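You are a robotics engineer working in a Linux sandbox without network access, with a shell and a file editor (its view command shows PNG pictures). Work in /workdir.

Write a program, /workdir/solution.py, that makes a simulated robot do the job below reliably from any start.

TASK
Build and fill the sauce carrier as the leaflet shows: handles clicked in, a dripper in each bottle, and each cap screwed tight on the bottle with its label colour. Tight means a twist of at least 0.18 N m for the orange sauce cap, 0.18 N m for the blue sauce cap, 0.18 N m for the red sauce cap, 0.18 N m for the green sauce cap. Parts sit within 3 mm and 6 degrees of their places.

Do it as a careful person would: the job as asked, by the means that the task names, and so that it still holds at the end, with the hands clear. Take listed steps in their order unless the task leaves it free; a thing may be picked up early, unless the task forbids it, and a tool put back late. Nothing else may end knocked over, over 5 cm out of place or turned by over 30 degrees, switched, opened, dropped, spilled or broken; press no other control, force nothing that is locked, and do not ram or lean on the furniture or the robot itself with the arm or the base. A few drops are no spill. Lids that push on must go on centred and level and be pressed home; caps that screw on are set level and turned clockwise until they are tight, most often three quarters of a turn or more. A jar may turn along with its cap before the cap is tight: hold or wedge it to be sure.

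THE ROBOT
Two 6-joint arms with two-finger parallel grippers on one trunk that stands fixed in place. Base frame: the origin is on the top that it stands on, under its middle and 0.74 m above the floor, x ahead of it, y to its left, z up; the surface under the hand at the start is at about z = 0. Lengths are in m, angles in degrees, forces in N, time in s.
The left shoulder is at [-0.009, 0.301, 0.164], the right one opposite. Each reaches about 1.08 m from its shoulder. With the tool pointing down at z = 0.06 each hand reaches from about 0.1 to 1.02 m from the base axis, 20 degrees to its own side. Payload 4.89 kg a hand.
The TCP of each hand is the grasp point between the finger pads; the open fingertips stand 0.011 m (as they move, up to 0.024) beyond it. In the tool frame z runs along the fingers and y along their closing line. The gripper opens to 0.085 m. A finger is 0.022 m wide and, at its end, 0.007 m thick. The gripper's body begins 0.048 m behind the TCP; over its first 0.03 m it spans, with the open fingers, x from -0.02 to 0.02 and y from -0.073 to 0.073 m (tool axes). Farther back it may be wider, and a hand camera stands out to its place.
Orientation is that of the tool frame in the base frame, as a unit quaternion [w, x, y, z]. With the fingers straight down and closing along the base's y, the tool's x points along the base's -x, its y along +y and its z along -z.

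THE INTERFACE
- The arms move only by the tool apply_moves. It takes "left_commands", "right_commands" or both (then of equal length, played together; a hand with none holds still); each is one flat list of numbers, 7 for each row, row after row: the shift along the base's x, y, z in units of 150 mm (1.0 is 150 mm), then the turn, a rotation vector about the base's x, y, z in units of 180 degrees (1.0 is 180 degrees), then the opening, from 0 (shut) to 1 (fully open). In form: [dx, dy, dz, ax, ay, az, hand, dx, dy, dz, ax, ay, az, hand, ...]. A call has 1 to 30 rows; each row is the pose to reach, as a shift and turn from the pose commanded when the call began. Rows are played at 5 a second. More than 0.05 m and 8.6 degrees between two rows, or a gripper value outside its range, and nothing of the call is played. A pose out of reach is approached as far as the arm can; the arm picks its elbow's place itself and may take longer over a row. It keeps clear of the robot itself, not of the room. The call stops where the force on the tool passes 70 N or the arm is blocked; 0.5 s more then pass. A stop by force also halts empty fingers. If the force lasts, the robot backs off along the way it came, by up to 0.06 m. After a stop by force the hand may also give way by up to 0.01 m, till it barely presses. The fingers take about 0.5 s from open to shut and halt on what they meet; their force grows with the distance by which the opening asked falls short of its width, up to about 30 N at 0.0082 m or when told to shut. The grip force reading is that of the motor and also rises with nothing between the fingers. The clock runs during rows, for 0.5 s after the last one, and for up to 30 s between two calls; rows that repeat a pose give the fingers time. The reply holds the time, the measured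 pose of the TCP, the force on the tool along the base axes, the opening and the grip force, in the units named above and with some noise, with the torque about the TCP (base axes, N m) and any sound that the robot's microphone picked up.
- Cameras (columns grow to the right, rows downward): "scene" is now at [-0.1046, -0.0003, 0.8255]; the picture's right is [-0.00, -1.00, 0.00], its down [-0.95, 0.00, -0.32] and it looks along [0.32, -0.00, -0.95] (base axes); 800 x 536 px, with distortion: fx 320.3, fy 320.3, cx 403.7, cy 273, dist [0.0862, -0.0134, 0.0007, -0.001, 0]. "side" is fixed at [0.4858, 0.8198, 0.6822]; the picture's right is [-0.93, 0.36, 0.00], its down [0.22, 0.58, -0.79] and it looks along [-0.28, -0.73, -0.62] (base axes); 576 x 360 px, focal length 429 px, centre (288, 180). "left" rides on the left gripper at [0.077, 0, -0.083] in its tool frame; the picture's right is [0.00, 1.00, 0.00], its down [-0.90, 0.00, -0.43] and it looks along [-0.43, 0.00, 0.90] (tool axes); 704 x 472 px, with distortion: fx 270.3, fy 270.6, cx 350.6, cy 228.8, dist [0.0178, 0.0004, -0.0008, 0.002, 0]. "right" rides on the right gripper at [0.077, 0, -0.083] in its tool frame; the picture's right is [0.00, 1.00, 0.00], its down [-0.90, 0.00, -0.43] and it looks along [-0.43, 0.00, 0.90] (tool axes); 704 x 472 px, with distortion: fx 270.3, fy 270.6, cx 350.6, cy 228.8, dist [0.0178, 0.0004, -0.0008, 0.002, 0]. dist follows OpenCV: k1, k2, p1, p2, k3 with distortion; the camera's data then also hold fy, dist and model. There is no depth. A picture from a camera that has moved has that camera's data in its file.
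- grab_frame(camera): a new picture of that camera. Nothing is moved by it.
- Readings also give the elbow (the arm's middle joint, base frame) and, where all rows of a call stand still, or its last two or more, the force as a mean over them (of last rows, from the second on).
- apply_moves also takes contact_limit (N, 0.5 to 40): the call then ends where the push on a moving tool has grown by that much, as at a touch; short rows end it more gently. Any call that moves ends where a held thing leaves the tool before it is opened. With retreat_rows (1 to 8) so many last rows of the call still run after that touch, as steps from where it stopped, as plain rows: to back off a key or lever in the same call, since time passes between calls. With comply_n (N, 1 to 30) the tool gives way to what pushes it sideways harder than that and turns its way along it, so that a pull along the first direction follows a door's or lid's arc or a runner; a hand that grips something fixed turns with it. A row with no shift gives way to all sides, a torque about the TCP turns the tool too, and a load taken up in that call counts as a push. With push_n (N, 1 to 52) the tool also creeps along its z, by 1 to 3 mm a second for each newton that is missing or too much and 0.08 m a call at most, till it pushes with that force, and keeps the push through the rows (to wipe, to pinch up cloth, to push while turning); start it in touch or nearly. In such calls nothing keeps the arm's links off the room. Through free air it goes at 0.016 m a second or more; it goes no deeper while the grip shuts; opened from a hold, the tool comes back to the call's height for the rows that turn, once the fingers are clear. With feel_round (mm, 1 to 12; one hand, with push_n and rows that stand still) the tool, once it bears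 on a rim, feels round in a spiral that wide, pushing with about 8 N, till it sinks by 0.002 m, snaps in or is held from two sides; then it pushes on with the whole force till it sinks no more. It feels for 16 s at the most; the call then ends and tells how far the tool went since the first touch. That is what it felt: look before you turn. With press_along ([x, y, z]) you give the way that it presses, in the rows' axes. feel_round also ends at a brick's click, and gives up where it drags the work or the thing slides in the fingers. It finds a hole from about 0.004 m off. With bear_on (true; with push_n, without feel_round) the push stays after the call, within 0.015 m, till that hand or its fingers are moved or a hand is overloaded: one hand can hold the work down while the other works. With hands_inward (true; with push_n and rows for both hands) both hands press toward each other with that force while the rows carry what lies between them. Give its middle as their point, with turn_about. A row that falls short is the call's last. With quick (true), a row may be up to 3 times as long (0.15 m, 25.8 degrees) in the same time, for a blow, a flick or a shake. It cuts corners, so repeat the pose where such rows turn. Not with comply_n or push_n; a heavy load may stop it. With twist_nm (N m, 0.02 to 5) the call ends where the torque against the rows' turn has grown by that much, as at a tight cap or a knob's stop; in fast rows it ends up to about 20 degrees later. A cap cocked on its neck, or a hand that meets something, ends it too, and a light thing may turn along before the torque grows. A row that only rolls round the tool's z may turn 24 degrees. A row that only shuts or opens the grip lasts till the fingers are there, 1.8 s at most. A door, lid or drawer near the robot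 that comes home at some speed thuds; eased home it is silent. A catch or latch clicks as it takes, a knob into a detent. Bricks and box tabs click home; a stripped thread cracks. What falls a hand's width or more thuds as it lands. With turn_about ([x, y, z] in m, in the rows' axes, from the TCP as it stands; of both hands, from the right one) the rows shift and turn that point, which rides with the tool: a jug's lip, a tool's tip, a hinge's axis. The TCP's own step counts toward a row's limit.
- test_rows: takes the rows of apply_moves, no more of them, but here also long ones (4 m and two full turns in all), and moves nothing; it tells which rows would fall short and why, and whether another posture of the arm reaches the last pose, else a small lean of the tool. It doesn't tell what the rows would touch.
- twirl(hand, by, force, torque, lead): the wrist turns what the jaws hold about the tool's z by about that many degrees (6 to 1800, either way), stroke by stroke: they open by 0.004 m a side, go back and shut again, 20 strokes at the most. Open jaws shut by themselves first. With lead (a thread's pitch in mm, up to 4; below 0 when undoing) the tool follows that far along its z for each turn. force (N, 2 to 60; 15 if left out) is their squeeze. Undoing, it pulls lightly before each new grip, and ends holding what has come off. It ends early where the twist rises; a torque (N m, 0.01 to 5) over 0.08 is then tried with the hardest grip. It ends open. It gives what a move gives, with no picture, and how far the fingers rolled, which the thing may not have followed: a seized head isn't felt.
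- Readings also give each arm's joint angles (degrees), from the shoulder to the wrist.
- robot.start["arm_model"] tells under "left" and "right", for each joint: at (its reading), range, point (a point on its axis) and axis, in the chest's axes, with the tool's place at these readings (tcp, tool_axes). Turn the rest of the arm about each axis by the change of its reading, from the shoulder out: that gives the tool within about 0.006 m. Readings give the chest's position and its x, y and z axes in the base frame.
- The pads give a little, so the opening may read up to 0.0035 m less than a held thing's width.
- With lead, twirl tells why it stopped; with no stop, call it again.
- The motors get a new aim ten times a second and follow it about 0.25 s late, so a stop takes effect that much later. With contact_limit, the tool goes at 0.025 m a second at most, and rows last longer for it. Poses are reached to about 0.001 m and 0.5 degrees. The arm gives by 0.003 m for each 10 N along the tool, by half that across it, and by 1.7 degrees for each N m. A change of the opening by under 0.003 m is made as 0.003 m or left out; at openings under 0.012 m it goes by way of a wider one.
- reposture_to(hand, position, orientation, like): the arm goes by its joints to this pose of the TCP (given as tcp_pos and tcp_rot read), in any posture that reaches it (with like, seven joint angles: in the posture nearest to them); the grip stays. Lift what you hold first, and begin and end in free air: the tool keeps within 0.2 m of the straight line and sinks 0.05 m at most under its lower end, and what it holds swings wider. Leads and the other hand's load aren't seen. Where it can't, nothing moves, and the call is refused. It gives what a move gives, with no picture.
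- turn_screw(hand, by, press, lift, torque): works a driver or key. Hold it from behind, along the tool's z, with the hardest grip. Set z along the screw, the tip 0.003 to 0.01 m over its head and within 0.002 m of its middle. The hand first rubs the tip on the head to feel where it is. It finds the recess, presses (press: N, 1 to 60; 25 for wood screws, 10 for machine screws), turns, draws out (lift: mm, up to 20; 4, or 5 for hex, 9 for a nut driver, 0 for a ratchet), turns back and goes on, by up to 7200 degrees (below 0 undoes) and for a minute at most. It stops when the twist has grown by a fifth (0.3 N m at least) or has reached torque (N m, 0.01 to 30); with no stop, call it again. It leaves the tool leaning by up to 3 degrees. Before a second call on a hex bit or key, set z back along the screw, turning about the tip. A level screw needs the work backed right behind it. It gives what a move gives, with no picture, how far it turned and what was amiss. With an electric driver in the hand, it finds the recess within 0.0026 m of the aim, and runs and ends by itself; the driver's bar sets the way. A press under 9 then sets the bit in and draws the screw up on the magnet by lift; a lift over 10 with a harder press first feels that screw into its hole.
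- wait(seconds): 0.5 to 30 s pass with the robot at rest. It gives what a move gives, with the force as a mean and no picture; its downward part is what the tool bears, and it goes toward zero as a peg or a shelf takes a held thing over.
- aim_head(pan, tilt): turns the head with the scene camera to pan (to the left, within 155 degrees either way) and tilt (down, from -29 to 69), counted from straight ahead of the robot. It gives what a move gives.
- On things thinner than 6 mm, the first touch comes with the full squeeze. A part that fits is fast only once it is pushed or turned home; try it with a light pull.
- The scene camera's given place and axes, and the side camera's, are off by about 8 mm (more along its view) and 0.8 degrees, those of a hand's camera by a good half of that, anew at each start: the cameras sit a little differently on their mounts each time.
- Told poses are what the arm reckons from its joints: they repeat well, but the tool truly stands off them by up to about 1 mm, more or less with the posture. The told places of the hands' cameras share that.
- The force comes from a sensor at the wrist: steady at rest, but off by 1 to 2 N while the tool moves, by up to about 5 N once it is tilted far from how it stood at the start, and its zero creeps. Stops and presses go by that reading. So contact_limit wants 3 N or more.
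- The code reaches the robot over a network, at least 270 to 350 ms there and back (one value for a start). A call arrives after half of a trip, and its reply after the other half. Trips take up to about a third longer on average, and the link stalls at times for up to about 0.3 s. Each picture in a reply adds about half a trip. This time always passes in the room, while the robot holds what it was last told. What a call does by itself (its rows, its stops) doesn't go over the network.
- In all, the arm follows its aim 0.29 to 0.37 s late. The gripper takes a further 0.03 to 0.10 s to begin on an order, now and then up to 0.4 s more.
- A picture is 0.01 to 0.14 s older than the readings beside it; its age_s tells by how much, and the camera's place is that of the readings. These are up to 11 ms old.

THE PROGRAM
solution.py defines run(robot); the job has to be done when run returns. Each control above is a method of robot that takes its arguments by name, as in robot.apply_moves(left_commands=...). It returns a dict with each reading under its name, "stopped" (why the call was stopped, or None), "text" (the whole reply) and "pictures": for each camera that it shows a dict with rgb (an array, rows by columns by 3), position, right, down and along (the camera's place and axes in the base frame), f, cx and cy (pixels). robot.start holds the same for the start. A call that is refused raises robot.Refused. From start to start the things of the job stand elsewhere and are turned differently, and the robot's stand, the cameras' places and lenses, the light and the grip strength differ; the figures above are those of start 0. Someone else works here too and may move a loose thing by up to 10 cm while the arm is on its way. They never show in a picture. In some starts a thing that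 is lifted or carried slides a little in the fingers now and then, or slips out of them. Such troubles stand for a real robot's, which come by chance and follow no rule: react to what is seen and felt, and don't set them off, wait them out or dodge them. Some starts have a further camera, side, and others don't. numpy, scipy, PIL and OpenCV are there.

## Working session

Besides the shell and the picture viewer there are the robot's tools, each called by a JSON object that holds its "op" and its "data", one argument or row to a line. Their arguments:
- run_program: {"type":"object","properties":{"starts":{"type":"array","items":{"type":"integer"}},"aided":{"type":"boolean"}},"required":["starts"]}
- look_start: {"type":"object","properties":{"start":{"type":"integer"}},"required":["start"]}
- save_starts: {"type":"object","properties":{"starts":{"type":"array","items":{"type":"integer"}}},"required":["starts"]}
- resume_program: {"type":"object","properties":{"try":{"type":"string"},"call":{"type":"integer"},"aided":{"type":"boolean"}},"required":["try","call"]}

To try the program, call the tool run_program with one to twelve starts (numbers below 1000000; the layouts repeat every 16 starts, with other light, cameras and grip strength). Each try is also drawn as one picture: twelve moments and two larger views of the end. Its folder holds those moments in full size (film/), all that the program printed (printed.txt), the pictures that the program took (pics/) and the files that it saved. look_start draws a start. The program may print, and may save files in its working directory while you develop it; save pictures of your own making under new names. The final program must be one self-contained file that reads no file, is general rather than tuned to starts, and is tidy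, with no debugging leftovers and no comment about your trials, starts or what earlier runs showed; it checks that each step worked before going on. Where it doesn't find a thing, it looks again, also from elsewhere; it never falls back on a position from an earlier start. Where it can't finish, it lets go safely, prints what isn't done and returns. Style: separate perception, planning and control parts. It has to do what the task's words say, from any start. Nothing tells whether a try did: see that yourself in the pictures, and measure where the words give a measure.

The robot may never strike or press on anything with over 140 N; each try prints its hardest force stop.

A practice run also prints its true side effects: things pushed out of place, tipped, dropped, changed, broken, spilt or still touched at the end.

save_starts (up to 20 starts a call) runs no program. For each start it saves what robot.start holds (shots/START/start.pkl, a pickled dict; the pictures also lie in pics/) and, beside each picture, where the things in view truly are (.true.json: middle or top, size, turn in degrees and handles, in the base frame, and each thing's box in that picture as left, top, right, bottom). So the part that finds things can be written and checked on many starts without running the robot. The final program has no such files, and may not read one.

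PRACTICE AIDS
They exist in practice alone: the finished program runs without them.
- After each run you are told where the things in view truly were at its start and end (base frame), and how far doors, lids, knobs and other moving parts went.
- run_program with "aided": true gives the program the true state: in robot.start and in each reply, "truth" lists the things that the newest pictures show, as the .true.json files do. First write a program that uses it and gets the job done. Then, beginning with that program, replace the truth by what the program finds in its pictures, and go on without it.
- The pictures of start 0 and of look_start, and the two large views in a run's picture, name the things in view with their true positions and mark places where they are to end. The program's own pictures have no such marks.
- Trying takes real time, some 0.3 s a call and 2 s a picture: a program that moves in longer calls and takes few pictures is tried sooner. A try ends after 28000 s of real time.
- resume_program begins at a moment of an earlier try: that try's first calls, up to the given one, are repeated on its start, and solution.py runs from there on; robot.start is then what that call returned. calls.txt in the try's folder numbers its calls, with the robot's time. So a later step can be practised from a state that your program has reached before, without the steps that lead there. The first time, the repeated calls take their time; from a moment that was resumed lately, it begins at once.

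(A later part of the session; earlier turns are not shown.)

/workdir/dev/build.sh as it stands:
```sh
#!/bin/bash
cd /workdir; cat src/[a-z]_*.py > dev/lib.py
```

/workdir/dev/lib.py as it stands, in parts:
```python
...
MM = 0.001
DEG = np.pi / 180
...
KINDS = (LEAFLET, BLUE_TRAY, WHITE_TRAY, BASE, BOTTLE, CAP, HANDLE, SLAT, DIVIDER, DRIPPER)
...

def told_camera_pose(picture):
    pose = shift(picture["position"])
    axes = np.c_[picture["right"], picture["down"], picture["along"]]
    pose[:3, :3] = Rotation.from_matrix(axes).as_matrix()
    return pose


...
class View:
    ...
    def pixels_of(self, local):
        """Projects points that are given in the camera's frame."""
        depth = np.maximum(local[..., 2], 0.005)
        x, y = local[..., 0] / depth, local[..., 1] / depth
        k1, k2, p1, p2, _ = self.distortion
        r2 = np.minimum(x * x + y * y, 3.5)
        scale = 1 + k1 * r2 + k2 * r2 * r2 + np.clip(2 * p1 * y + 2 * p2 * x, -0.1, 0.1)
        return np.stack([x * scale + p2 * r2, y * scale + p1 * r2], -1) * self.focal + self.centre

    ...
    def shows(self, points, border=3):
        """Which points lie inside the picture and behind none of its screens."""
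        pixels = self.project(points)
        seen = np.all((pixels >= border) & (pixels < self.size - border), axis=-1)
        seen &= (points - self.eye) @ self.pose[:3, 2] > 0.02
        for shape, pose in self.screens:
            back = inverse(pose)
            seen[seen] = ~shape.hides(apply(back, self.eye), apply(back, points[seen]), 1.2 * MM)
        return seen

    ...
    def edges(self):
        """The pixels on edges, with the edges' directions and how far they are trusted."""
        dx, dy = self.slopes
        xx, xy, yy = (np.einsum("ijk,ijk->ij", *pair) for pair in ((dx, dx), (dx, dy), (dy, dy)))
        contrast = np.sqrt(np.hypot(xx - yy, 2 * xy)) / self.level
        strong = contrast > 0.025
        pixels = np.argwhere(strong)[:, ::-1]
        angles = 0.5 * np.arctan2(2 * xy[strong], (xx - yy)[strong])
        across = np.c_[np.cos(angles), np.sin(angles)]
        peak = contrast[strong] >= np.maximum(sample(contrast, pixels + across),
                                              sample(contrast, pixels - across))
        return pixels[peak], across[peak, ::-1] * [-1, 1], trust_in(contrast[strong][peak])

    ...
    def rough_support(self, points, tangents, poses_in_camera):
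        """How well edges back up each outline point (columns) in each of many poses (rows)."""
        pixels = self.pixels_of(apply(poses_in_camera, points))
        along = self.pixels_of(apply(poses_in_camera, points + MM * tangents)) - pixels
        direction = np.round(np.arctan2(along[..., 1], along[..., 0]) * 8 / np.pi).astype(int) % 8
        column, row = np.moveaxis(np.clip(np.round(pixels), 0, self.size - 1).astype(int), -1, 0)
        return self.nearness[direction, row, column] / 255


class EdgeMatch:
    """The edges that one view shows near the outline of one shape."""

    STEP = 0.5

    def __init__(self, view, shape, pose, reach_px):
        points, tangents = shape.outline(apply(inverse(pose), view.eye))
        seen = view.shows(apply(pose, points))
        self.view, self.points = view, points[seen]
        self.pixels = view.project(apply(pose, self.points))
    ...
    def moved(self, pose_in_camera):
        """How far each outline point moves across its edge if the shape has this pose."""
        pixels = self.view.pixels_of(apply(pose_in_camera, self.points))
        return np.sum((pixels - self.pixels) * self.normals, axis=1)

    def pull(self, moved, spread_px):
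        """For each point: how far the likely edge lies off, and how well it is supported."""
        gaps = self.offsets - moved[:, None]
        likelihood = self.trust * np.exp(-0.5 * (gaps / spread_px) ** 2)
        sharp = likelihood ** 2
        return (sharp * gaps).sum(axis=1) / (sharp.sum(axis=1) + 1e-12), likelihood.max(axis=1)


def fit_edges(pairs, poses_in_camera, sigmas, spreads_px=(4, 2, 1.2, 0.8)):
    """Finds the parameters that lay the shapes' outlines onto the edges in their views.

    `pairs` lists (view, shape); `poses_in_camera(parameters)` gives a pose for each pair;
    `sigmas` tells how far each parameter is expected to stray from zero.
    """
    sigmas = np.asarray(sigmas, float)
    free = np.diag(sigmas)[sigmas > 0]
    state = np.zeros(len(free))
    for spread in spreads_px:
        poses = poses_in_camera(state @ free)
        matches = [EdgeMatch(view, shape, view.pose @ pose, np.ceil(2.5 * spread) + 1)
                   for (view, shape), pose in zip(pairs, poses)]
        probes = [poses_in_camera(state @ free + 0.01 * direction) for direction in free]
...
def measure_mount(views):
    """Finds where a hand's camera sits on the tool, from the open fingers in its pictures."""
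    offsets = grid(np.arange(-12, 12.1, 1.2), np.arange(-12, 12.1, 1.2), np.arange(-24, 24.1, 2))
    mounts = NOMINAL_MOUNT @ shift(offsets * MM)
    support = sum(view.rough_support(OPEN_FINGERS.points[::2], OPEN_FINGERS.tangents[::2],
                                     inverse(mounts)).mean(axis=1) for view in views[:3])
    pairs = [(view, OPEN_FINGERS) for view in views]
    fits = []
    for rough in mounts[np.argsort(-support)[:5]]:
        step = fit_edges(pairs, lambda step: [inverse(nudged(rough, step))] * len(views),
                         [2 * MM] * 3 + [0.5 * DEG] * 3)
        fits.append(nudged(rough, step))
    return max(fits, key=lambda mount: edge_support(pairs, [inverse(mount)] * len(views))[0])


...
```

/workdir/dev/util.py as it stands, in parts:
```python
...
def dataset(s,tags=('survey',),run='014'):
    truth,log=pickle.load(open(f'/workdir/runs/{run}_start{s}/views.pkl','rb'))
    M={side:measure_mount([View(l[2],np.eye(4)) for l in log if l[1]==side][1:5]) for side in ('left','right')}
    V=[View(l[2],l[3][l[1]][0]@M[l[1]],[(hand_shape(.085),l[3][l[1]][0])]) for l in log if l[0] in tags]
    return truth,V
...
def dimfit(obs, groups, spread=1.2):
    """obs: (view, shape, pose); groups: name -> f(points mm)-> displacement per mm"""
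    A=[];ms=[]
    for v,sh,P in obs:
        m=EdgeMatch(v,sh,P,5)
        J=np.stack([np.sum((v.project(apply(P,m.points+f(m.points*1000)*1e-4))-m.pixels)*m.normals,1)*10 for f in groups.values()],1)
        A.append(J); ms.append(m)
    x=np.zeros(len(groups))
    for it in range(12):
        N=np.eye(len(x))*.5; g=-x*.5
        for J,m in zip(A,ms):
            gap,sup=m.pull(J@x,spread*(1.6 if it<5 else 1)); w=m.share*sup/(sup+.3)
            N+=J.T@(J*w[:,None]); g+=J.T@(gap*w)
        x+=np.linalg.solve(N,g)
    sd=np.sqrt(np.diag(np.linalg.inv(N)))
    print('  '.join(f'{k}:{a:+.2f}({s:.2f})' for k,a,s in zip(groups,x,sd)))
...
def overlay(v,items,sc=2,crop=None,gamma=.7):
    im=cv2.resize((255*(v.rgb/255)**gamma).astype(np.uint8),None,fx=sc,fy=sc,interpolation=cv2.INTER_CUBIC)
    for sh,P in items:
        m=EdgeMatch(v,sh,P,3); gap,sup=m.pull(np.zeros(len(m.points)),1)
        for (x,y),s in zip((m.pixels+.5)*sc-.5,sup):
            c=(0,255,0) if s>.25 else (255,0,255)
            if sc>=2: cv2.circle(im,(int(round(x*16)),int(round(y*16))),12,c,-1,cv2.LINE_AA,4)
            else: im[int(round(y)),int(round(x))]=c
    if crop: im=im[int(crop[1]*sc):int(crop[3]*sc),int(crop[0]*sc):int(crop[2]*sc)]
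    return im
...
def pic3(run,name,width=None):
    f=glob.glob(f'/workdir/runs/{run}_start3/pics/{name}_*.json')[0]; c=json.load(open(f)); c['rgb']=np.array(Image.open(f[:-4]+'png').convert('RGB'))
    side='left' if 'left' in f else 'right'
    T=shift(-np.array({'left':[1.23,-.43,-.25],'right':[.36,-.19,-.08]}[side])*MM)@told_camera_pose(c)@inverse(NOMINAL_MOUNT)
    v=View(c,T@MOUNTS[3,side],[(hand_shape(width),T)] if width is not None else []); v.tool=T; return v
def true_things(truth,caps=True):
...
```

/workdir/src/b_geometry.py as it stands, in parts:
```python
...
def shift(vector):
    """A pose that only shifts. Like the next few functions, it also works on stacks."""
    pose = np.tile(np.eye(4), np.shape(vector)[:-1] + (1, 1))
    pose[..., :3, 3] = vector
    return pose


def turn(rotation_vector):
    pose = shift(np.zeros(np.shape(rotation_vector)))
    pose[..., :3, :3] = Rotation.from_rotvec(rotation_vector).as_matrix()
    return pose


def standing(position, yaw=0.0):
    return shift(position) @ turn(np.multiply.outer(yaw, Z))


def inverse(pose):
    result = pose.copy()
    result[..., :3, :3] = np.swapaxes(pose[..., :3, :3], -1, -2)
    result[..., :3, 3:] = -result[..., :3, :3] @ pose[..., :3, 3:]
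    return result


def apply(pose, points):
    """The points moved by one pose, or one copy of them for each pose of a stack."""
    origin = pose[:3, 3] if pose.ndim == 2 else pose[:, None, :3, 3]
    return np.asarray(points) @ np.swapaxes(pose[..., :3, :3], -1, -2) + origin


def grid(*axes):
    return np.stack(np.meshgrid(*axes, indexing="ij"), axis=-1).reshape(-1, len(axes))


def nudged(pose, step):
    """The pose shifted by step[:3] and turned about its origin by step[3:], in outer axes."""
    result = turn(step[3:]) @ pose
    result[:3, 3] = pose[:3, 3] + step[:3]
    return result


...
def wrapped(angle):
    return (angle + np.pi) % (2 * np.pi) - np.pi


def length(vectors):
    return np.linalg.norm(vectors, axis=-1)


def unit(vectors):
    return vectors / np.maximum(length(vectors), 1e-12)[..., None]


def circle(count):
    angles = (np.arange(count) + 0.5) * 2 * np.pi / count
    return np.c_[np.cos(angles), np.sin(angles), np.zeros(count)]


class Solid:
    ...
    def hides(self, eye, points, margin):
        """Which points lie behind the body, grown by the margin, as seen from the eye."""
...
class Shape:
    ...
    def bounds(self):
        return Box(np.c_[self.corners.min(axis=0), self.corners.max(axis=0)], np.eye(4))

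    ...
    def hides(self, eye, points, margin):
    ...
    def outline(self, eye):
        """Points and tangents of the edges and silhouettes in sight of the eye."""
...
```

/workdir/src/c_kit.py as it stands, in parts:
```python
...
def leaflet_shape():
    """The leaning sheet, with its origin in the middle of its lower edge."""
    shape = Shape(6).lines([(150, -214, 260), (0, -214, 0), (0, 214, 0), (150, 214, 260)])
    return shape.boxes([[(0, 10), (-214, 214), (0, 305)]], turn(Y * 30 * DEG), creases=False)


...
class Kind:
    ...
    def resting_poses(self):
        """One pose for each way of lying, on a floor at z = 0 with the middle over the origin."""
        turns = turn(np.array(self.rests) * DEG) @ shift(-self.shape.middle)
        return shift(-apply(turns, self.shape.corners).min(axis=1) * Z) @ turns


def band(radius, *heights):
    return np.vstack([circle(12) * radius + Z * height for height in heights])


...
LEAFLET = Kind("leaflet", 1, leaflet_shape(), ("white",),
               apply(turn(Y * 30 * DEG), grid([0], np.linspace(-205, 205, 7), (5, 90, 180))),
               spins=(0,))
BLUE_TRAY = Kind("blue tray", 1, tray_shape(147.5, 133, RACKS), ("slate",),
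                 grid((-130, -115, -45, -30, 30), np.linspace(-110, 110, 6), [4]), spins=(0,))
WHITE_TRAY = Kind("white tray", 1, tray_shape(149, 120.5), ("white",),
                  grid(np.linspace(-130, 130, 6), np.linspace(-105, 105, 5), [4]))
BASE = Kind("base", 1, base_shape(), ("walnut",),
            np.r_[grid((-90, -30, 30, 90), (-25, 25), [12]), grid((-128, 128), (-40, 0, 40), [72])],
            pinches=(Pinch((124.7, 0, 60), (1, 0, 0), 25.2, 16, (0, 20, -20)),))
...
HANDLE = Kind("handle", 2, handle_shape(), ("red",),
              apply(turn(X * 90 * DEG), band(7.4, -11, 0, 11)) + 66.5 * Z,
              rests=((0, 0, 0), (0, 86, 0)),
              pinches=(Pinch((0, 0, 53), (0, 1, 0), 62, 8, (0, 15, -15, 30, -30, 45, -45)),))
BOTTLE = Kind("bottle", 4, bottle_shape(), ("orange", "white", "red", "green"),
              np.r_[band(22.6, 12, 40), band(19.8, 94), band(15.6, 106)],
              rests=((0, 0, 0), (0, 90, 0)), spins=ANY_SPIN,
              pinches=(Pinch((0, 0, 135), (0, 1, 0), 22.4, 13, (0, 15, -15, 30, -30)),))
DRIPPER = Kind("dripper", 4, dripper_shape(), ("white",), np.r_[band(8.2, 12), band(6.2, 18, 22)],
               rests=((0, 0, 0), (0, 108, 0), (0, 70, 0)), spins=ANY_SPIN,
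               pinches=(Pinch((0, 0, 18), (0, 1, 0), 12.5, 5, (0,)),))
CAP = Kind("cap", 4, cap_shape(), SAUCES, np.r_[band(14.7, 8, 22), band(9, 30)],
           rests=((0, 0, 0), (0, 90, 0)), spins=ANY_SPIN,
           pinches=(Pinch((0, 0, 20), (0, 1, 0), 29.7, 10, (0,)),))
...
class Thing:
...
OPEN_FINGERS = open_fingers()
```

```bash
cd /workdir && cp -r src /tmp/src_v0 && cat > src/d_vision.py <<'E'


# ======================================================================================
# Perception: pictures, and fitting a shape's edges to them
# ======================================================================================

NOMINAL_MOUNT = shift([0.077, 0, -0.083]) @ turn(Y * -25.5 * DEG) @ turn(Z * 90 * DEG)

# Ranges of hue (degrees), saturation and brightness (relative to the picture's).
COLOUR_RANGES = {
    "walnut": ((-25, 30), (0.10, 0.62), (0.2, 0.95)),
    "slate": ((130, 260), (0.02, 0.42), (0.5, 1.6)),
    "white": ((0, 360), (0, 0.32), (0.72, 9)),
    "wood": ((18, 44), (0.25, 0.9), (0.45, 1.7)),
    "brass": ((37, 65), (0.08, 0.8), (0.85, 9)),
    "orange": ((15, 38), (0.2, 0.92), (0.5, 9)),
    "red": ((-15, 21), (0.4, 1), (0.35, 9)),
    "green": ((43, 165), (0.16, 1), (0.3, 9)),
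    "blue": ((200, 245), (0.3, 1), (0.25, 9)),
}


def sample(image, pixels, method=cv2.INTER_LINEAR):
    """Reads an image at any array of (column, row) positions; outside it reads zero."""
    count = pixels[..., 0].size
    padded = np.zeros((count // 1024 + 1, 1024, 2), np.float32)
    padded.reshape(-1, 2)[:count] = pixels.reshape(-1, 2)
    values = cv2.remap(image, padded, None, method).reshape(padded.size // 2, -1)
    return values[:count].reshape(pixels.shape[:-1] + image.shape[2:])


def trust_in(contrast):
    return contrast ** 2 / (contrast ** 2 + 0.04 ** 2)


class Picture:
    """What a camera delivered: its lens, and the edges and colours in the image."""

    def __init__(self, frame):
        self.focal = np.array([frame["f"], frame.get("fy", frame["f"])])
        self.centre = np.array([frame["cx"], frame["cy"]])
        self.distortion = np.asarray(frame.get("dist", np.zeros(5)), float)
        self.rgb = cv2.GaussianBlur(np.asarray(frame["rgb"], np.float32), (0, 0), 0.7)
        self.size = np.array(self.rgb.shape[1::-1])
        self.slopes = [cv2.Scharr(self.rgb, -1, *order, scale=1 / 32) for order in ((1, 0), (0, 1))]
        self.level = cv2.GaussianBlur(self.rgb.mean(axis=2), (0, 0), 4) + 40

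    def pixels_of(self, local):
        """Projects points that are given in the camera's frame."""
        depth = np.maximum(local[..., 2], 0.005)
        x, y = local[..., 0] / depth, local[..., 1] / depth
        k1, k2, p1, p2, _ = self.distortion
        r2 = np.minimum(x * x + y * y, 3.5)
        scale = 1 + k1 * r2 + k2 * r2 * r2 + np.clip(2 * p1 * y + 2 * p2 * x, -0.1, 0.1)
        return np.stack([x * scale + p2 * r2, y * scale + p1 * r2], -1) * self.focal + self.centre

    def edge_strength(self, pixels, normals):
        """The change of colour per pixel across and along the given edges."""
        dx, dy = (sample(slope, pixels, cv2.INTER_CUBIC) for slope in self.slopes)
        nx, ny = normals[..., :1], normals[..., 1:]
        return length(dx * nx + dy * ny), length(dy * nx - dx * ny)

    def edges(self):
        """The pixels on edges, with the edges' directions and how far they are trusted."""
        dx, dy = self.slopes
        xx, xy, yy = (np.einsum("ijk,ijk->ij", *pair) for pair in ((dx, dx), (dx, dy), (dy, dy)))
        contrast = np.sqrt(np.hypot(xx - yy, 2 * xy)) / self.level
        strong = contrast > 0.015
        pixels = np.argwhere(strong)[:, ::-1]
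        angles = 0.5 * np.arctan2(2 * xy[strong], (xx - yy)[strong])
        across = np.c_[np.cos(angles), np.sin(angles)]
        peak = contrast[strong] >= np.maximum(sample(contrast, pixels + across),
                                              sample(contrast, pixels - across))
        return pixels[peak], angles[peak] + np.pi / 2, trust_in(contrast[strong][peak])

    @cached_property
    def nearness(self):
        """How near an edge lies, by coarseness (0 to 3), direction (0 to 7), row and column."""
        pixels, angles, trust = self.edges()
        maps = np.zeros((4, 8, *self.size[::-1]), np.uint8)
        for index in range(8):
            lines = np.zeros(self.size[::-1], np.float32)
            apart = np.abs(wrapped(2 * angles - index * np.pi / 4)) / 2
            lines[pixels[:, 1], pixels[:, 0]] = trust * np.clip(2 - apart / (15 * DEG), 0, 1)
            fine = cv2.convertScaleAbs(cv2.GaussianBlur(lines, (0, 0), 1.6), alpha=4 * 255)
            for coarseness, size in enumerate((1, 3, 7, 15)):
                maps[coarseness, index] = cv2.dilate(fine, np.ones((size, size), np.uint8))
        return maps

    def rough_support(self, points, tangents, poses_in_camera, coarseness=0):
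        """How well edges back up each outline point (columns) in each of many poses (rows)."""
        pixels = self.pixels_of(apply(poses_in_camera, points))
        along = self.pixels_of(apply(poses_in_camera, points + MM * tangents)) - pixels
        direction = np.round(np.arctan2(along[..., 1], along[..., 0]) * 8 / np.pi).astype(int) % 8
        column, row = np.moveaxis(np.clip(np.round(pixels), 0, self.size - 1).astype(int), -1, 0)
        return self.nearness[coarseness, direction, row, column] / 255, pixels

    @cached_property
    def colour_masks(self):
        hue, saturation, value = cv2.split(cv2.cvtColor(self.rgb, cv2.COLOR_RGB2HSV))
        value /= np.percentile(value[::4, ::4], 70)
        return {name: ((hue - h0) % 360 <= h1 - h0) & (s0 <= saturation) & (saturation <= s1)
                & (v0 <= value) & (value <= v1)
                for name, ((h0, h1), (s0, s1), (v0, v1)) in COLOUR_RANGES.items()}

    def has_colour(self, colours, pixels):
        mask = np.any([self.colour_masks[colour] for colour in colours], axis=0)
        return sample(mask.astype(np.uint8), pixels, cv2.INTER_NEAREST) > 0


@dataclass
class View:
    """A picture, its camera's pose, and the (shape, pose) pairs known to be in the way."""
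    picture: Picture
    pose: np.ndarray
    screens: tuple = ()

    @property
    def eye(self):
        return self.pose[:3, 3]

    def past(self, things):
        """The same view, with these things in the way too."""
        screens = [(thing.kind.shape, thing.pose) for thing in things]
        return View(self.picture, self.pose, (*self.screens, *screens))

    def project(self, points):
        return self.picture.pixels_of(apply(inverse(self.pose), points))

    def shows(self, points, border=3):
        """Which points lie inside the picture and behind none of its screens."""
        pixels = self.project(points)
        seen = np.all((pixels >= border) & (pixels < self.picture.size - border), axis=-1)
        seen &= (points - self.eye) @ self.pose[:3, 2] > 0.02
        short_of_points = points + 2.5 * MM * unit(self.eye - points)
        for shape, pose in self.screens:
            back = inverse(pose)
            seen[seen] = ~shape.hides(apply(back, self.eye), apply(back, short_of_points[seen]), MM)
        return seen

    @cached_property
    def open_pixels(self):
        """A map of the pixels that no screen covers, for quick tests. Flat screens don't count."""
        mask = np.ones(self.picture.size[::-1], np.uint8)
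        for shape, pose in self.screens:
            for corners in (apply(pose, solid.corners) for solid in shape.solids):
                if corners[:, 2].max() > 0.025 and ((corners - self.eye) @ self.pose[:3, 2]).max() > 0:
                    pixels = np.clip(self.project(corners), -2e4, 2e4).astype(np.int32)
                    cv2.fillConvexPoly(mask, cv2.convexHull(pixels), 0)
        return mask

    def share(self, values, pixels, least=0.6):
        """The mean of each row's values at open pixels; it fades as fewer than `least` are open."""
        seen = sample(self.open_pixels, pixels, cv2.INTER_NEAREST)
        return (values * seen).mean(axis=-1) / np.maximum(seen.mean(axis=-1), least)


class EdgeMatch:
    """The edges that one view shows near the outline of one shape."""

    STEP = 0.5

    def __init__(self, view, shape, pose, spread_px):
        points, tangents = shape.outline(apply(inverse(pose), view.eye))
        seen = view.shows(apply(pose, points))
        self.picture, self.points, self.spread = view.picture, points[seen], spread_px
        self.in_sight = seen.mean()
        self.pixels = view.project(apply(pose, self.points))
        along = view.project(apply(pose, self.points + tangents[seen] * shape.spacing)) - self.pixels
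        self.weights = np.minimum(length(along) / 3, 1)
        self.normals = unit(along[:, ::-1] * [-1, 1])
        reach = np.ceil(2.5 * spread_px) + 1
        steps = np.arange(-reach, reach + self.STEP, self.STEP)
        probes = self.pixels[:, None] + steps[:, None] * self.normals[:, None]
        across, beside = view.picture.edge_strength(probes, self.normals[:, None])
        before, here, after = across[:, :-2], across[:, 1:-1], across[:, 2:]
        peak = (here > before) & (here >= after) & (here > 2 * beside[:, 1:-1])
        bend = np.where(peak, before - 2 * here + after, -1)
        self.offsets = steps[1:-1] + peak * self.STEP * 0.5 * (before - after) / bend
        self.trust = trust_in(peak * here / sample(view.picture.level, self.pixels)[:, None])

    def moved(self, pose_in_camera):
        """How far each outline point moves across its edge if the shape has this pose."""
        pixels = self.picture.pixels_of(apply(pose_in_camera, self.points))
        return np.sum((pixels - self.pixels) * self.normals, axis=1)

    def pull(self, moved=0.0):
        """For each point: how far the likely edge lies off, and how well it is supported."""
        gaps = self.offsets - np.reshape(moved, (-1, 1))
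        likelihood = self.trust * np.exp(-0.5 * (gaps / self.spread) ** 2)
        sharp = likelihood ** 2
        return (sharp * gaps).sum(axis=1) / (sharp.sum(axis=1) + 1e-12), likelihood.max(axis=1)

    @cached_property
    def support(self):
        """The share of the outline in sight that lies on edges."""
        return self.weights @ self.pull()[1] / max(self.weights.sum(), 1)


def fit_edges(pairs, poses_in_camera, sigmas, spreads_px=(4, 2, 1.2, 0.8)):
    """Finds the parameters that lay the shapes' outlines onto the edges in their views.

    `pairs` lists (view, shape); `poses_in_camera(parameters)` gives a pose for each pair;
    `sigmas` tells how far each parameter is expected to stray from zero.
    """
    sigmas = np.asarray(sigmas, float)
    free = np.diag(sigmas)[sigmas > 0]
    state = np.zeros(len(free))
    for spread in spreads_px:
        matches = [EdgeMatch(view, shape, view.pose @ pose, spread)
                   for (view, shape), pose in zip(pairs, poses_in_camera(state @ free))]
        probes = [poses_in_camera(state @ free + 0.01 * direction) for direction in free]
        slopes = [np.stack([match.moved(probe[index]) / 0.01 for probe in probes], axis=1)
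                  for index, match in enumerate(matches)]
        step = np.zeros(len(free))
        for _ in range(6):
            normal, gradient = np.eye(len(free)), -(state + step)
            for match, slope in zip(matches, slopes):
                gaps, support = match.pull(slope @ step)
                weights = match.weights * support / (support + 0.3)
                normal += slope.T @ (slope * weights[:, None])
                gradient += slope.T @ (gaps * weights)
            step += np.linalg.solve(normal, gradient)
        state += step
    return state @ free


def measure_mount(pictures):
    """Finds where a hand's camera sits on the tool, from the open fingers in its pictures."""
    offsets = grid(np.arange(-12, 12.1, 1.2), np.arange(-12, 12.1, 1.2), np.arange(-24, 24.1, 2))
    mounts = NOMINAL_MOUNT @ shift(offsets * MM)
    sketch = OPEN_FINGERS.points[::2], OPEN_FINGERS.tangents[::2]
    support = sum(picture.rough_support(*sketch, inverse(mounts))[0].mean(axis=1) for picture in pictures)
    pairs = [(View(picture, np.eye(4)), OPEN_FINGERS) for picture in pictures]
    fits = []
    for rough in mounts[np.argsort(-support)[:5]]:
        step = fit_edges(pairs, lambda step: [inverse(nudged(rough, step))] * len(pairs),
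                         [2 * MM] * 3 + [0.5 * DEG] * 3)
        fits.append(nudged(rough, step))
    return max(fits, key=lambda fit: sum(EdgeMatch(*pair, inverse(fit), 1).support for pair in pairs))
E
cat > src/e_finding.py <<'E'


# ======================================================================================
# Perception: finding things and keeping track of them
# ======================================================================================

SIGHT = 0.55


@lru_cache(maxsize=None)
def sketch_of(shape, direction):
    """About sixty outline points and their tangents, as seen from this direction."""
    points, tangents = shape.outline(shape.middle + 0.35 * unit(np.array(direction, float)))
    chosen = np.unique(np.linspace(0, len(points) - 1, 60).astype(int))
    return points[chosen], tangents[chosen]


def colour_share(view, kind, colours, poses):
    pixels = view.project(apply(poses, kind.skin * MM))
    return view.share(view.picture.has_colour(colours, pixels), pixels)


def edge_share(view, shape, poses, coarseness):
    eyes = apply(inverse(poses), [view.eye])[:, 0]
    directions, groups = np.unique(np.round(3 * unit(eyes - shape.middle)), axis=0, return_inverse=True)
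    shares = np.zeros(len(poses))
    for index, direction in enumerate(directions):
        members = groups.ravel() == index
        shares[members] = view.share(*view.picture.rough_support(
            *sketch_of(shape, tuple(direction)), inverse(view.pose) @ poses[members], coarseness))
    return shares


def likely_poses(view, kind, colours, rest, floor_at, effort):
    """Searches a view, coarse to fine, for where a thing may lie in one of its resting poses."""
    radius = length(apply(rest, kind.shape.corners)[:, :2]).max()
    turns = not (kind.is_round and abs(rest[2, 2]) > 0.99)
    coarsest = int(np.clip(np.round(np.log2(radius / 0.02)), 1, 3))
    step = 2 * MM * 2 ** coarsest
    span = np.arange(-SIGHT, SIGHT, step)
    places = grid(span, span, [0]) + view.eye * [1, 1, 0]
    places = places[length(places - view.eye) < SIGHT]
    around = places[:, None] + circle(6) * radius * 0.4 + apply(rest, kind.skin * MM)[:, 2].mean() * Z
    pixels = view.project(around)
    places = places[view.share(view.picture.has_colour(colours, pixels), pixels) > 0]
    full_turn = np.pi if len(kind.spins) == 2 and abs(rest[2, 2]) > 0.99 else 2 * np.pi
    yaws = np.arange(0, full_turn, step / radius) if turns else [0]
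    if len(places) * len(yaws) > effort:
        return
    states = (places[:, None] + np.outer(yaws, Z)).reshape(-1, 3)
    for coarseness in range(coarsest, -1, -1):
        if coarseness < coarsest:
            halves = np.array([-1, 1]) * MM * 2 ** coarseness
            states = (states[:, None] + grid(halves, halves, halves / radius if turns else [0])).reshape(-1, 3)
        poses = standing(np.c_[states[:, :2], floor_at(states)], states[:, 2]) @ rest
        scores = colour_share(view, kind, colours, poses)
        kept = np.flatnonzero(scores > 0.55)
        if not len(kept):
            return
        scores = scores[kept] * edge_share(view, kind.shape, poses[kept], coarseness)
        kept = kept[np.argsort(-scores)[:min(600, np.sum(scores > 0.14))]]
        states, poses = states[kept], poses[kept]
    for _ in range(kind.count + 2):
        if not len(poses):
            return
        yield poses[0]
        moved = apply(poses, kind.shape.bounds.corners) - apply(poses[0], kind.shape.bounds.corners)
        poses = poses[length(moved).max(axis=1) > 0.012]
E
python - <<'E'
import re
p='/workdir/src/b_geometry.py'; s=open(p).read()
s=s.replace('''def standing(position, yaw=0.0):
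    return shift(position) @ turn(np.multiply.outer(yaw, Z))
''','''def standing(position, yaw=0.0):
    pose = shift(position)
    pose[..., 0, 0] = pose[..., 1, 1] = np.cos(yaw)
    pose[..., 0, 1], pose[..., 1, 0] = -np.sin(yaw), np.sin(yaw)
    return pose
''')
open(p,'w').write(s)
p='/workdir/src/c_kit.py'; s=open(p).read()
s=s.replace("circle(12) * radius","circle(6) * radius")
open(p,'w').write(s)
p='/workdir/dev/util.py'; s=open(p).read()
s=s.replace("[View(l[2],np.eye(4)) for l in log if l[1]==side][1:5]","[Picture(l[2]) for l in [l for l in log if l[1]==side][1:3]]").replace("V=[View(l[2],","V=[View(Picture(l[2]),").replace("v.rgb","v.picture.rgb").replace("m=EdgeMatch(v,sh,P,3); gap,sup=m.pull(np.zeros(len(m.points)),1)","m=EdgeMatch(v,sh,P,1); gap,sup=m.pull()").replace("m=EdgeMatch(v,sh,P,5)","m=EdgeMatch(v,sh,P,1.6)").replace("gap,sup=m.pull(J@x,spread*(1.6 if it<5 else 1)); w=m.share*","m.spread=spread*(1.6 if it<5 else 1); gap,sup=m.pull(J@x); w=m.weights*").replace("v=View(c,","v=View(Picture(c),")
s+='''
def told_camera_pose(picture):
    pose = shift(picture["position"])
    pose[:3, :3] = Rotation.from_matrix(np.c_[picture["right"], picture["down"], picture["along"]]).as_matrix()
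    return pose
'''
open(p,'w').write(s)
E
cat > dev/t_det.py <<'E'
from util import *
import collections
R=collections.defaultdict(list); TM=collections.defaultdict(list)
for s in map(int,sys.argv[1:]):
    truth,V=dataset(s); T=true_things(truth)
    hs=[t.pose[:3,3] for t in T if t.kind is HANDLE]; x0,y0=hs[0][0]-.205,np.mean(hs,0)[1]-.3
    T=[t for t in T if t.tilt<5]
    big=[Thing(LEAFLET,shift([.455+x0,y0,0])),Thing(BLUE_TRAY,shift([.285+x0,y0+.3,0])),Thing(WHITE_TRAY,shift([.285+x0,y0-.285,0]))]
    T+=big
    def floor_at(p): return np.any([(abs(p[:,:2]-t.pose[:2,3])<t.kind.shape.bounds.high[:2]).all(1) for t in big[1:]],0)*.004
    for vi,v in enumerate(V):
        for k in (LEAFLET,BLUE_TRAY,WHITE_TRAY,BASE,BOTTLE,CAP,HANDLE,DRIPPER):
            w=v if k is LEAFLET else v.past(big[:1]); t0=time.time(); hit=set()
            for P in likely_poses(w,k,k.colours,k.resting_poses[0],floor_at if k.count>1 else lambda p:0*p[:,0],3e5):
                st=fit_edges([(w,k.shape)],lambda d:[inverse(w.pose)@nudged(P,d)],np.array([5,5,0,0,0,0 if k.is_round else 3])*U,(2,1.2,.8)); P=nudged(P,st)
                m=EdgeMatch(w,k.shape,P,1); c=colour_share(w,k,k.colours,P)
                e,t=min(((length(t.pose[:2,3]-P[:2,3]),t) for t in T if t.kind is k),key=lambda a:a[0])
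                if e<.004: hit.add(t)
                R[k.name,e<.004].append((m.support,c,m.in_sight,e*1000,s,vi,*P[:2,3]))
            TM[k.name].append(time.time()-t0)
            for t in T:
                if t.kind is k and t not in hit and length(t.middle-v.eye)<SIGHT-.03:
                    m=EdgeMatch(v.past([o for o in T if o is not t]),k.shape,t.pose,2)
                    if m.in_sight>.7: print('missed',s,vi,k.name,t.colour,round(m.in_sight,2),round(m.support,2),colour_share(w,k,k.colours,t.pose).round(2))
for k in sorted(R):
    a=np.array(R[k]); print(k,len(a),'sup',np.percentile(a[:,0],[0,10,50,90,100]),'col',np.percentile(a[:,1],[0,10,50,90]),'t',np.mean(TM[k[0]]).round(2))
    if not k[1]: print(a[np.argsort(-a[:,0])[:4]])
E
dev/build.sh; cd dev; time python t_det.py 0 2 3 8 9 14
```

```text
Traceback (most recent call last):
  File "/workdir/dev/t_det.py", line 14, in <module>
    for P in likely_poses(w,k,k.colours,k.resting_poses[0],floor_at if k.count>1 else lambda p:0*p[:,0],3e5):
             ~~~~~~~~~~~~^^^^^^^^^^^^^^^^^^^^^^^^^^^^^^^^^^^^^^^^^^^^^^^^^^^^^^^^^^^^^^^^^^^^^^^^^^^^^^^^^^^
  File "/workdir/dev/lib.py", line 749, in likely_poses
    scores = scores[kept] * edge_share(view, kind.shape, poses[kept], coarseness)
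                            ~~~~~~~~~~^^^^^^^^^^^^^^^^^^^^^^^^^^^^^^^^^^^^^^^^^^^
  File "/workdir/dev/lib.py", line 719, in edge_share
    *sketch_of(shape, tuple(direction)), inverse(view.pose) @ poses[members], coarseness))
     ~~~~~~~~~^^^^^^^^^^^^^^^^^^^^^^^^^
  File "/workdir/dev/lib.py", line 704, in sketch_of
    return points[chosen], tangents[chosen]
           ~~~~~~^^^^^^^^
IndexError: index -1 is out of bounds for axis 0 with size 0

real	0m2.371s
user	0m2.171s
sys	0m0.403s
```

```bash
cd /workdir && sed -i 's/\[\[(0, 10), (-214, 214), (0, 305)\]\]/[[(1, 10), (-213, 213), (0, 305)]]/' src/c_kit.py && dev/build.sh; cd dev; time python t_det.py 0 2 3 8 9 14
```

```text
Traceback (most recent call last):
  File "/workdir/dev/t_det.py", line 14, in <module>
    for P in likely_poses(w,k,k.colours,k.resting_poses[0],floor_at if k.count>1 else lambda p:0*p[:,0],3e5):
             ~~~~~~~~~~~~^^^^^^^^^^^^^^^^^^^^^^^^^^^^^^^^^^^^^^^^^^^^^^^^^^^^^^^^^^^^^^^^^^^^^^^^^^^^^^^^^^^
  File "/workdir/dev/lib.py", line 749, in likely_poses
    scores = scores[kept] * edge_share(view, kind.shape, poses[kept], coarseness)
                            ~~~~~~~~~~^^^^^^^^^^^^^^^^^^^^^^^^^^^^^^^^^^^^^^^^^^^
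  File "/workdir/dev/lib.py", line 719, in edge_share
    *sketch_of(shape, tuple(direction)), inverse(view.pose) @ poses[members], coarseness))
     ~~~~~~~~~^^^^^^^^^^^^^^^^^^^^^^^^^
  File "/workdir/dev/lib.py", line 704, in sketch_of
    return points[chosen], tangents[chosen]
           ~~~~~~^^^^^^^^
IndexError: index -1 is out of bounds for axis 0 with size 0

real	0m2.378s
user	0m2.127s
sys	0m0.423s
```

```bash
cd /workdir/dev; python - <<'E'
from util import *
for k in KINDS:
    n=[len(k.shape.outline(k.shape.middle+0.35*unit(d*1.))[0]) for d in grid(range(-3,4),range(-3,4),range(1,4))]
    print(k.name,min(n),max(n),len(k.shape.points))
E
```

```text
leaflet 0 171 171
blue tray 566 719 916
white tray 192 192 192
base 676 1090 1524
bottle 129 278 199
cap 61 134 122
handle 106 211 46
slat 278 577 828
divider 112 242 336
dripper 117 168 159
```

```bash
cd /workdir && sed -i 's/\[\[(1, 10), (-213, 213), (0, 305)\]\]/[[(0, 1), (-213, 213), (1, 305)]]/' src/c_kit.py && dev/build.sh; cd dev; time python t_det.py 0 2 3 8 9 14
```

```text
Traceback (most recent call last):
  File "/workdir/dev/t_det.py", line 14, in <module>
    for P in likely_poses(w,k,k.colours,k.resting_poses[0],floor_at if k.count>1 else lambda p:0*p[:,0],3e5):
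             ~~~~~~~~~~~~^^^^^^^^^^^^^^^^^^^^^^^^^^^^^^^^^^^^^^^^^^^^^^^^^^^^^^^^^^^^^^^^^^^^^^^^^^^^^^^^^^^
  File "/workdir/dev/lib.py", line 749, in likely_poses
    scores = scores[kept] * edge_share(view, kind.shape, poses[kept], coarseness)
                            ~~~~~~~~~~^^^^^^^^^^^^^^^^^^^^^^^^^^^^^^^^^^^^^^^^^^^
  File "/workdir/dev/lib.py", line 719, in edge_share
    *sketch_of(shape, tuple(direction)), inverse(view.pose) @ poses[members], coarseness))
     ~~~~~~~~~^^^^^^^^^^^^^^^^^^^^^^^^^
  File "/workdir/dev/lib.py", line 704, in sketch_of
    return points[chosen], tangents[chosen]
           ~~~~~~^^^^^^^^
IndexError: index -1 is out of bounds for axis 0 with size 0

real	0m2.463s
user	0m2.153s
sys	0m0.452s
```

```bash
cd /workdir/dev; python - <<'E'
from util import *
import lib
for k in KINDS:
    print(k.name,[tuple(d) for d in grid(range(-3,4),range(-3,4),range(-1,4)) if len(k.shape.outline(k.shape.middle+0.35*unit(d*1.))[0])==0][:10])
E
```

```text
leaflet [(np.int64(0), np.int64(0), np.int64(0)), (np.int64(1), np.int64(0), np.int64(1)), (np.int64(2), np.int64(-2), np.int64(3)), (np.int64(2), np.int64(-1), np.int64(3)), (np.int64(2), np.int64(0), np.int64(2)), (np.int64(2), np.int64(0), np.int64(3)), (np.int64(2), np.int64(1), np.int64(3)), (np.int64(2), np.int64(2), np.int64(3)), (np.int64(3), np.int64(-1), np.int64(3)), (np.int64(3), np.int64(0), np.int64(2))]
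blue tray [(np.int64(0), np.int64(0), np.int64(-1)), (np.int64(0), np.int64(0), np.int64(0))]
white tray [(np.int64(0), np.int64(0), np.int64(-1)), (np.int64(0), np.int64(0), np.int64(0))]
base []
bottle [(np.int64(0), np.int64(0), np.int64(0))]
cap [(np.int64(0), np.int64(0), np.int64(0))]
handle []
slat [(np.int64(0), np.int64(0), np.int64(0))]
divider [(np.int64(0), np.int64(0), np.int64(0))]
dripper [(np.int64(0), np.int64(0), np.int64(0))]
```

```bash
cd /workdir && sed -i 's/\[\[(0, 1), (-213, 213), (1, 305)\]\]/[[(-0.05, 0.05), (-214, 214), (0, 305)]]/' src/c_kit.py && dev/build.sh; cd dev; time python t_det.py 0 2 3 8 9 14
```

```text
missed 0 0 blue tray  0.71 0.86 1.0
missed 0 2 blue tray  0.83 0.84 1.0
missed 0 3 dripper white 1.0 0.58 1.0
missed 0 3 dripper white 1.0 0.57 1.0
missed 0 4 leaflet  0.73 0.76 0.86
missed 0 4 dripper white 1.0 0.45 1.0
missed 0 5 dripper white 1.0 0.46 1.0
missed 0 5 dripper white 1.0 0.58 1.0
missed 0 6 dripper white 1.0 0.44 1.0
missed 0 6 dripper white 1.0 0.52 1.0
missed 2 1 blue tray  0.87 0.88 1.0
missed 2 2 blue tray  0.82 0.87 1.0
missed 2 4 leaflet  0.76 0.68 0.75
missed 2 4 dripper white 1.0 0.6 1.0
missed 2 4 dripper white 1.0 0.58 1.0
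missed 2 6 dripper white 1.0 0.6 1.0
missed 3 2 blue tray  0.82 0.85 1.0
missed 3 3 dripper white 1.0 0.52 1.0
missed 3 3 dripper white 1.0 0.52 1.0
missed 3 3 dripper white 1.0 0.47 1.0
missed 3 4 leaflet  0.71 0.65 0.81
missed 3 5 dripper white 1.0 0.38 1.0
missed 3 5 dripper white 1.0 0.43 1.0
missed 3 6 dripper white 1.0 0.56 1.0
missed 3 6 dripper white 1.0 0.54 1.0
missed 3 6 dripper white 1.0 0.48 1.0
missed 8 3 dripper white 1.0 0.57 1.0
missed 8 3 dripper white 1.0 0.58 1.0
missed 8 3 dripper white 1.0 0.57 1.0
missed 8 5 dripper white 1.0 0.33 1.0
missed 8 6 dripper white 1.0 0.57 1.0
missed 8 6 dripper white 1.0 0.51 1.0
missed 9 4 leaflet  0.78 0.68 0.8
missed 9 6 dripper white 1.0 0.62 1.0
missed 14 3 dripper white 1.0 0.56 1.0
missed 14 4 leaflet  0.78 0.72 0.76
missed 14 4 dripper white 1.0 0.38 1.0
missed 14 6 dripper white 1.0 0.5 1.0
('base', np.False_) 70 sup [0.11 0.17 0.31 0.51 0.59] col [0.33 0.55 0.83 1.  ] t 0.2
[[ 0.59  0.9   0.49  6.95  0.    6.    0.24 -0.02]
 [ 0.57  1.    0.5   6.36  8.    0.    0.35  0.26]
 [ 0.57  1.    0.67  4.13  3.    3.    0.33  0.14]
 [ 0.56  0.95  0.45  6.69  9.    0.    0.32  0.58]]
('base', np.True_) 46 sup [0.42 0.5  0.79 0.82 0.84] col [0.71 0.86 1.   1.  ] t 0.2
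('blue tray', np.False_) 40 sup [0.16 0.18 0.45 0.61 0.72] col [0.56 0.72 0.97 1.  ] t 0.13
[[0.72 1.   0.98 8.35 8.   2.   0.33 0.54]
 [0.71 1.   0.82 7.87 2.   0.   0.28 0.91]
 [0.69 1.   0.82 7.84 8.   0.   0.33 0.56]
 [0.67 1.   0.82 6.95 3.   0.   0.34 0.46]]
('blue tray', np.True_) 21 sup [0.47 0.5  0.76 0.8  0.81] col [0.97 1.   1.   1.  ] t 0.13
('bottle', np.False_) 169 sup [0.05 0.21 0.26 0.41 0.76] col [0.69 0.83 0.97 1.  ] t 0.24
[[ 0.76  0.9   0.33  6.03  0.    3.    0.25 -0.35]
 [ 0.72  0.96  0.38  7.01 14.    3.    0.3  -0.2 ]
 [ 0.7   1.    0.47  7.    9.    3.    0.3   0.2 ]
 [ 0.69  1.    0.61  6.27  3.    3.    0.37 -0.2 ]]
('bottle', np.True_) 83 sup [0.57 0.61 0.7  0.75 0.81] col [0.69 0.91 1.   1.  ] t 0.24
('cap', np.False_) 169 sup [0.18 0.26 0.35 0.68 0.93] col [0.22 0.66 0.94 1.  ] t 0.18
[[  0.93   0.72   1.   158.65  14.     5.     0.14  -0.14]
 [  0.93   0.89   1.   194.48   8.     3.     0.11   0.02]
 [  0.93   0.83   1.   194.88   8.     5.     0.11   0.02]
 [  0.93   0.61   1.    66.78   0.     5.     0.19  -0.32]]
('cap', np.True_) 83 sup [0.68 0.83 0.87 0.9  0.92] col [0.74 0.88 1.   1.  ] t 0.18
('dripper', np.False_) 178 sup [0.13 0.17 0.24 0.38 0.51] col [0.22 0.72 1.   1.  ] t 0.12
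[[  0.51   1.     1.     7.7   14.     3.     0.37  -0.05]
 [  0.47   1.     0.3  413.81   8.     5.     0.3   -0.37]
 [  0.47   0.94   1.     5.81   2.     3.     0.32   0.4 ]
 [  0.46   1.     1.     5.91   2.     6.     0.25   0.38]]
('dripper', np.True_) 74 sup [0.26 0.46 0.55 0.62 0.7 ] col [0.61 1.   1.   1.  ] t 0.12
('handle', np.False_) 87 sup [0.13 0.16 0.23 0.33 0.48] col [0.39 0.67 0.89 1.  ] t 0.11
[[  0.48   0.92   0.41 533.2   14.     3.     0.21  -0.14]
 [  0.38   0.56   1.   686.47   2.     6.     0.06   0.17]
 [  0.38   0.72   1.     8.14   2.     2.     0.21   0.85]
 [  0.38   1.     0.58 557.93  14.     3.     0.2   -0.17]]
('handle', np.True_) 43 sup [0.53 0.58 0.65 0.69 0.72] col [0.69 0.72 0.89 0.94] t 0.11
('leaflet', np.False_) 109 sup [0.2  0.47 0.7  0.88 0.98] col [0.48 0.66 0.87 1.  ] t 0.57
[[0.98 0.79 0.69 4.41 8.   4.   0.5  0.25]
 [0.97 0.94 0.73 4.83 3.   4.   0.5  0.15]
 [0.97 0.92 0.44 7.29 0.   6.   0.45 0.01]
 [0.96 0.94 0.76 5.07 2.   4.   0.46 0.6 ]]
('leaflet', np.True_) 17 sup [0.67 0.67 0.97 0.98 0.98] col [0.79 0.93 0.95 1.  ] t 0.57
('white tray', np.False_) 59 sup [0.33 0.44 0.59 0.72 0.77] col [0.44 0.5  0.61 0.81] t 0.21
[[  0.77   0.72   0.44 613.89   9.     2.     0.2    0.86]
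 [  0.74   0.72   0.58 601.6   14.     2.     0.27   0.46]
 [  0.73   0.76   0.61 602.81   8.     2.     0.26   0.56]
 [  0.73   0.8    0.88   8.75  14.     3.     0.34  -0.13]]
('white tray', np.True_) 61 sup [0.58 0.7  0.78 0.87 0.89] col [0.56 0.77 0.83 0.87] t 0.21
real	1m21.353s
user	1m18.710s
sys	0m3.951s
```

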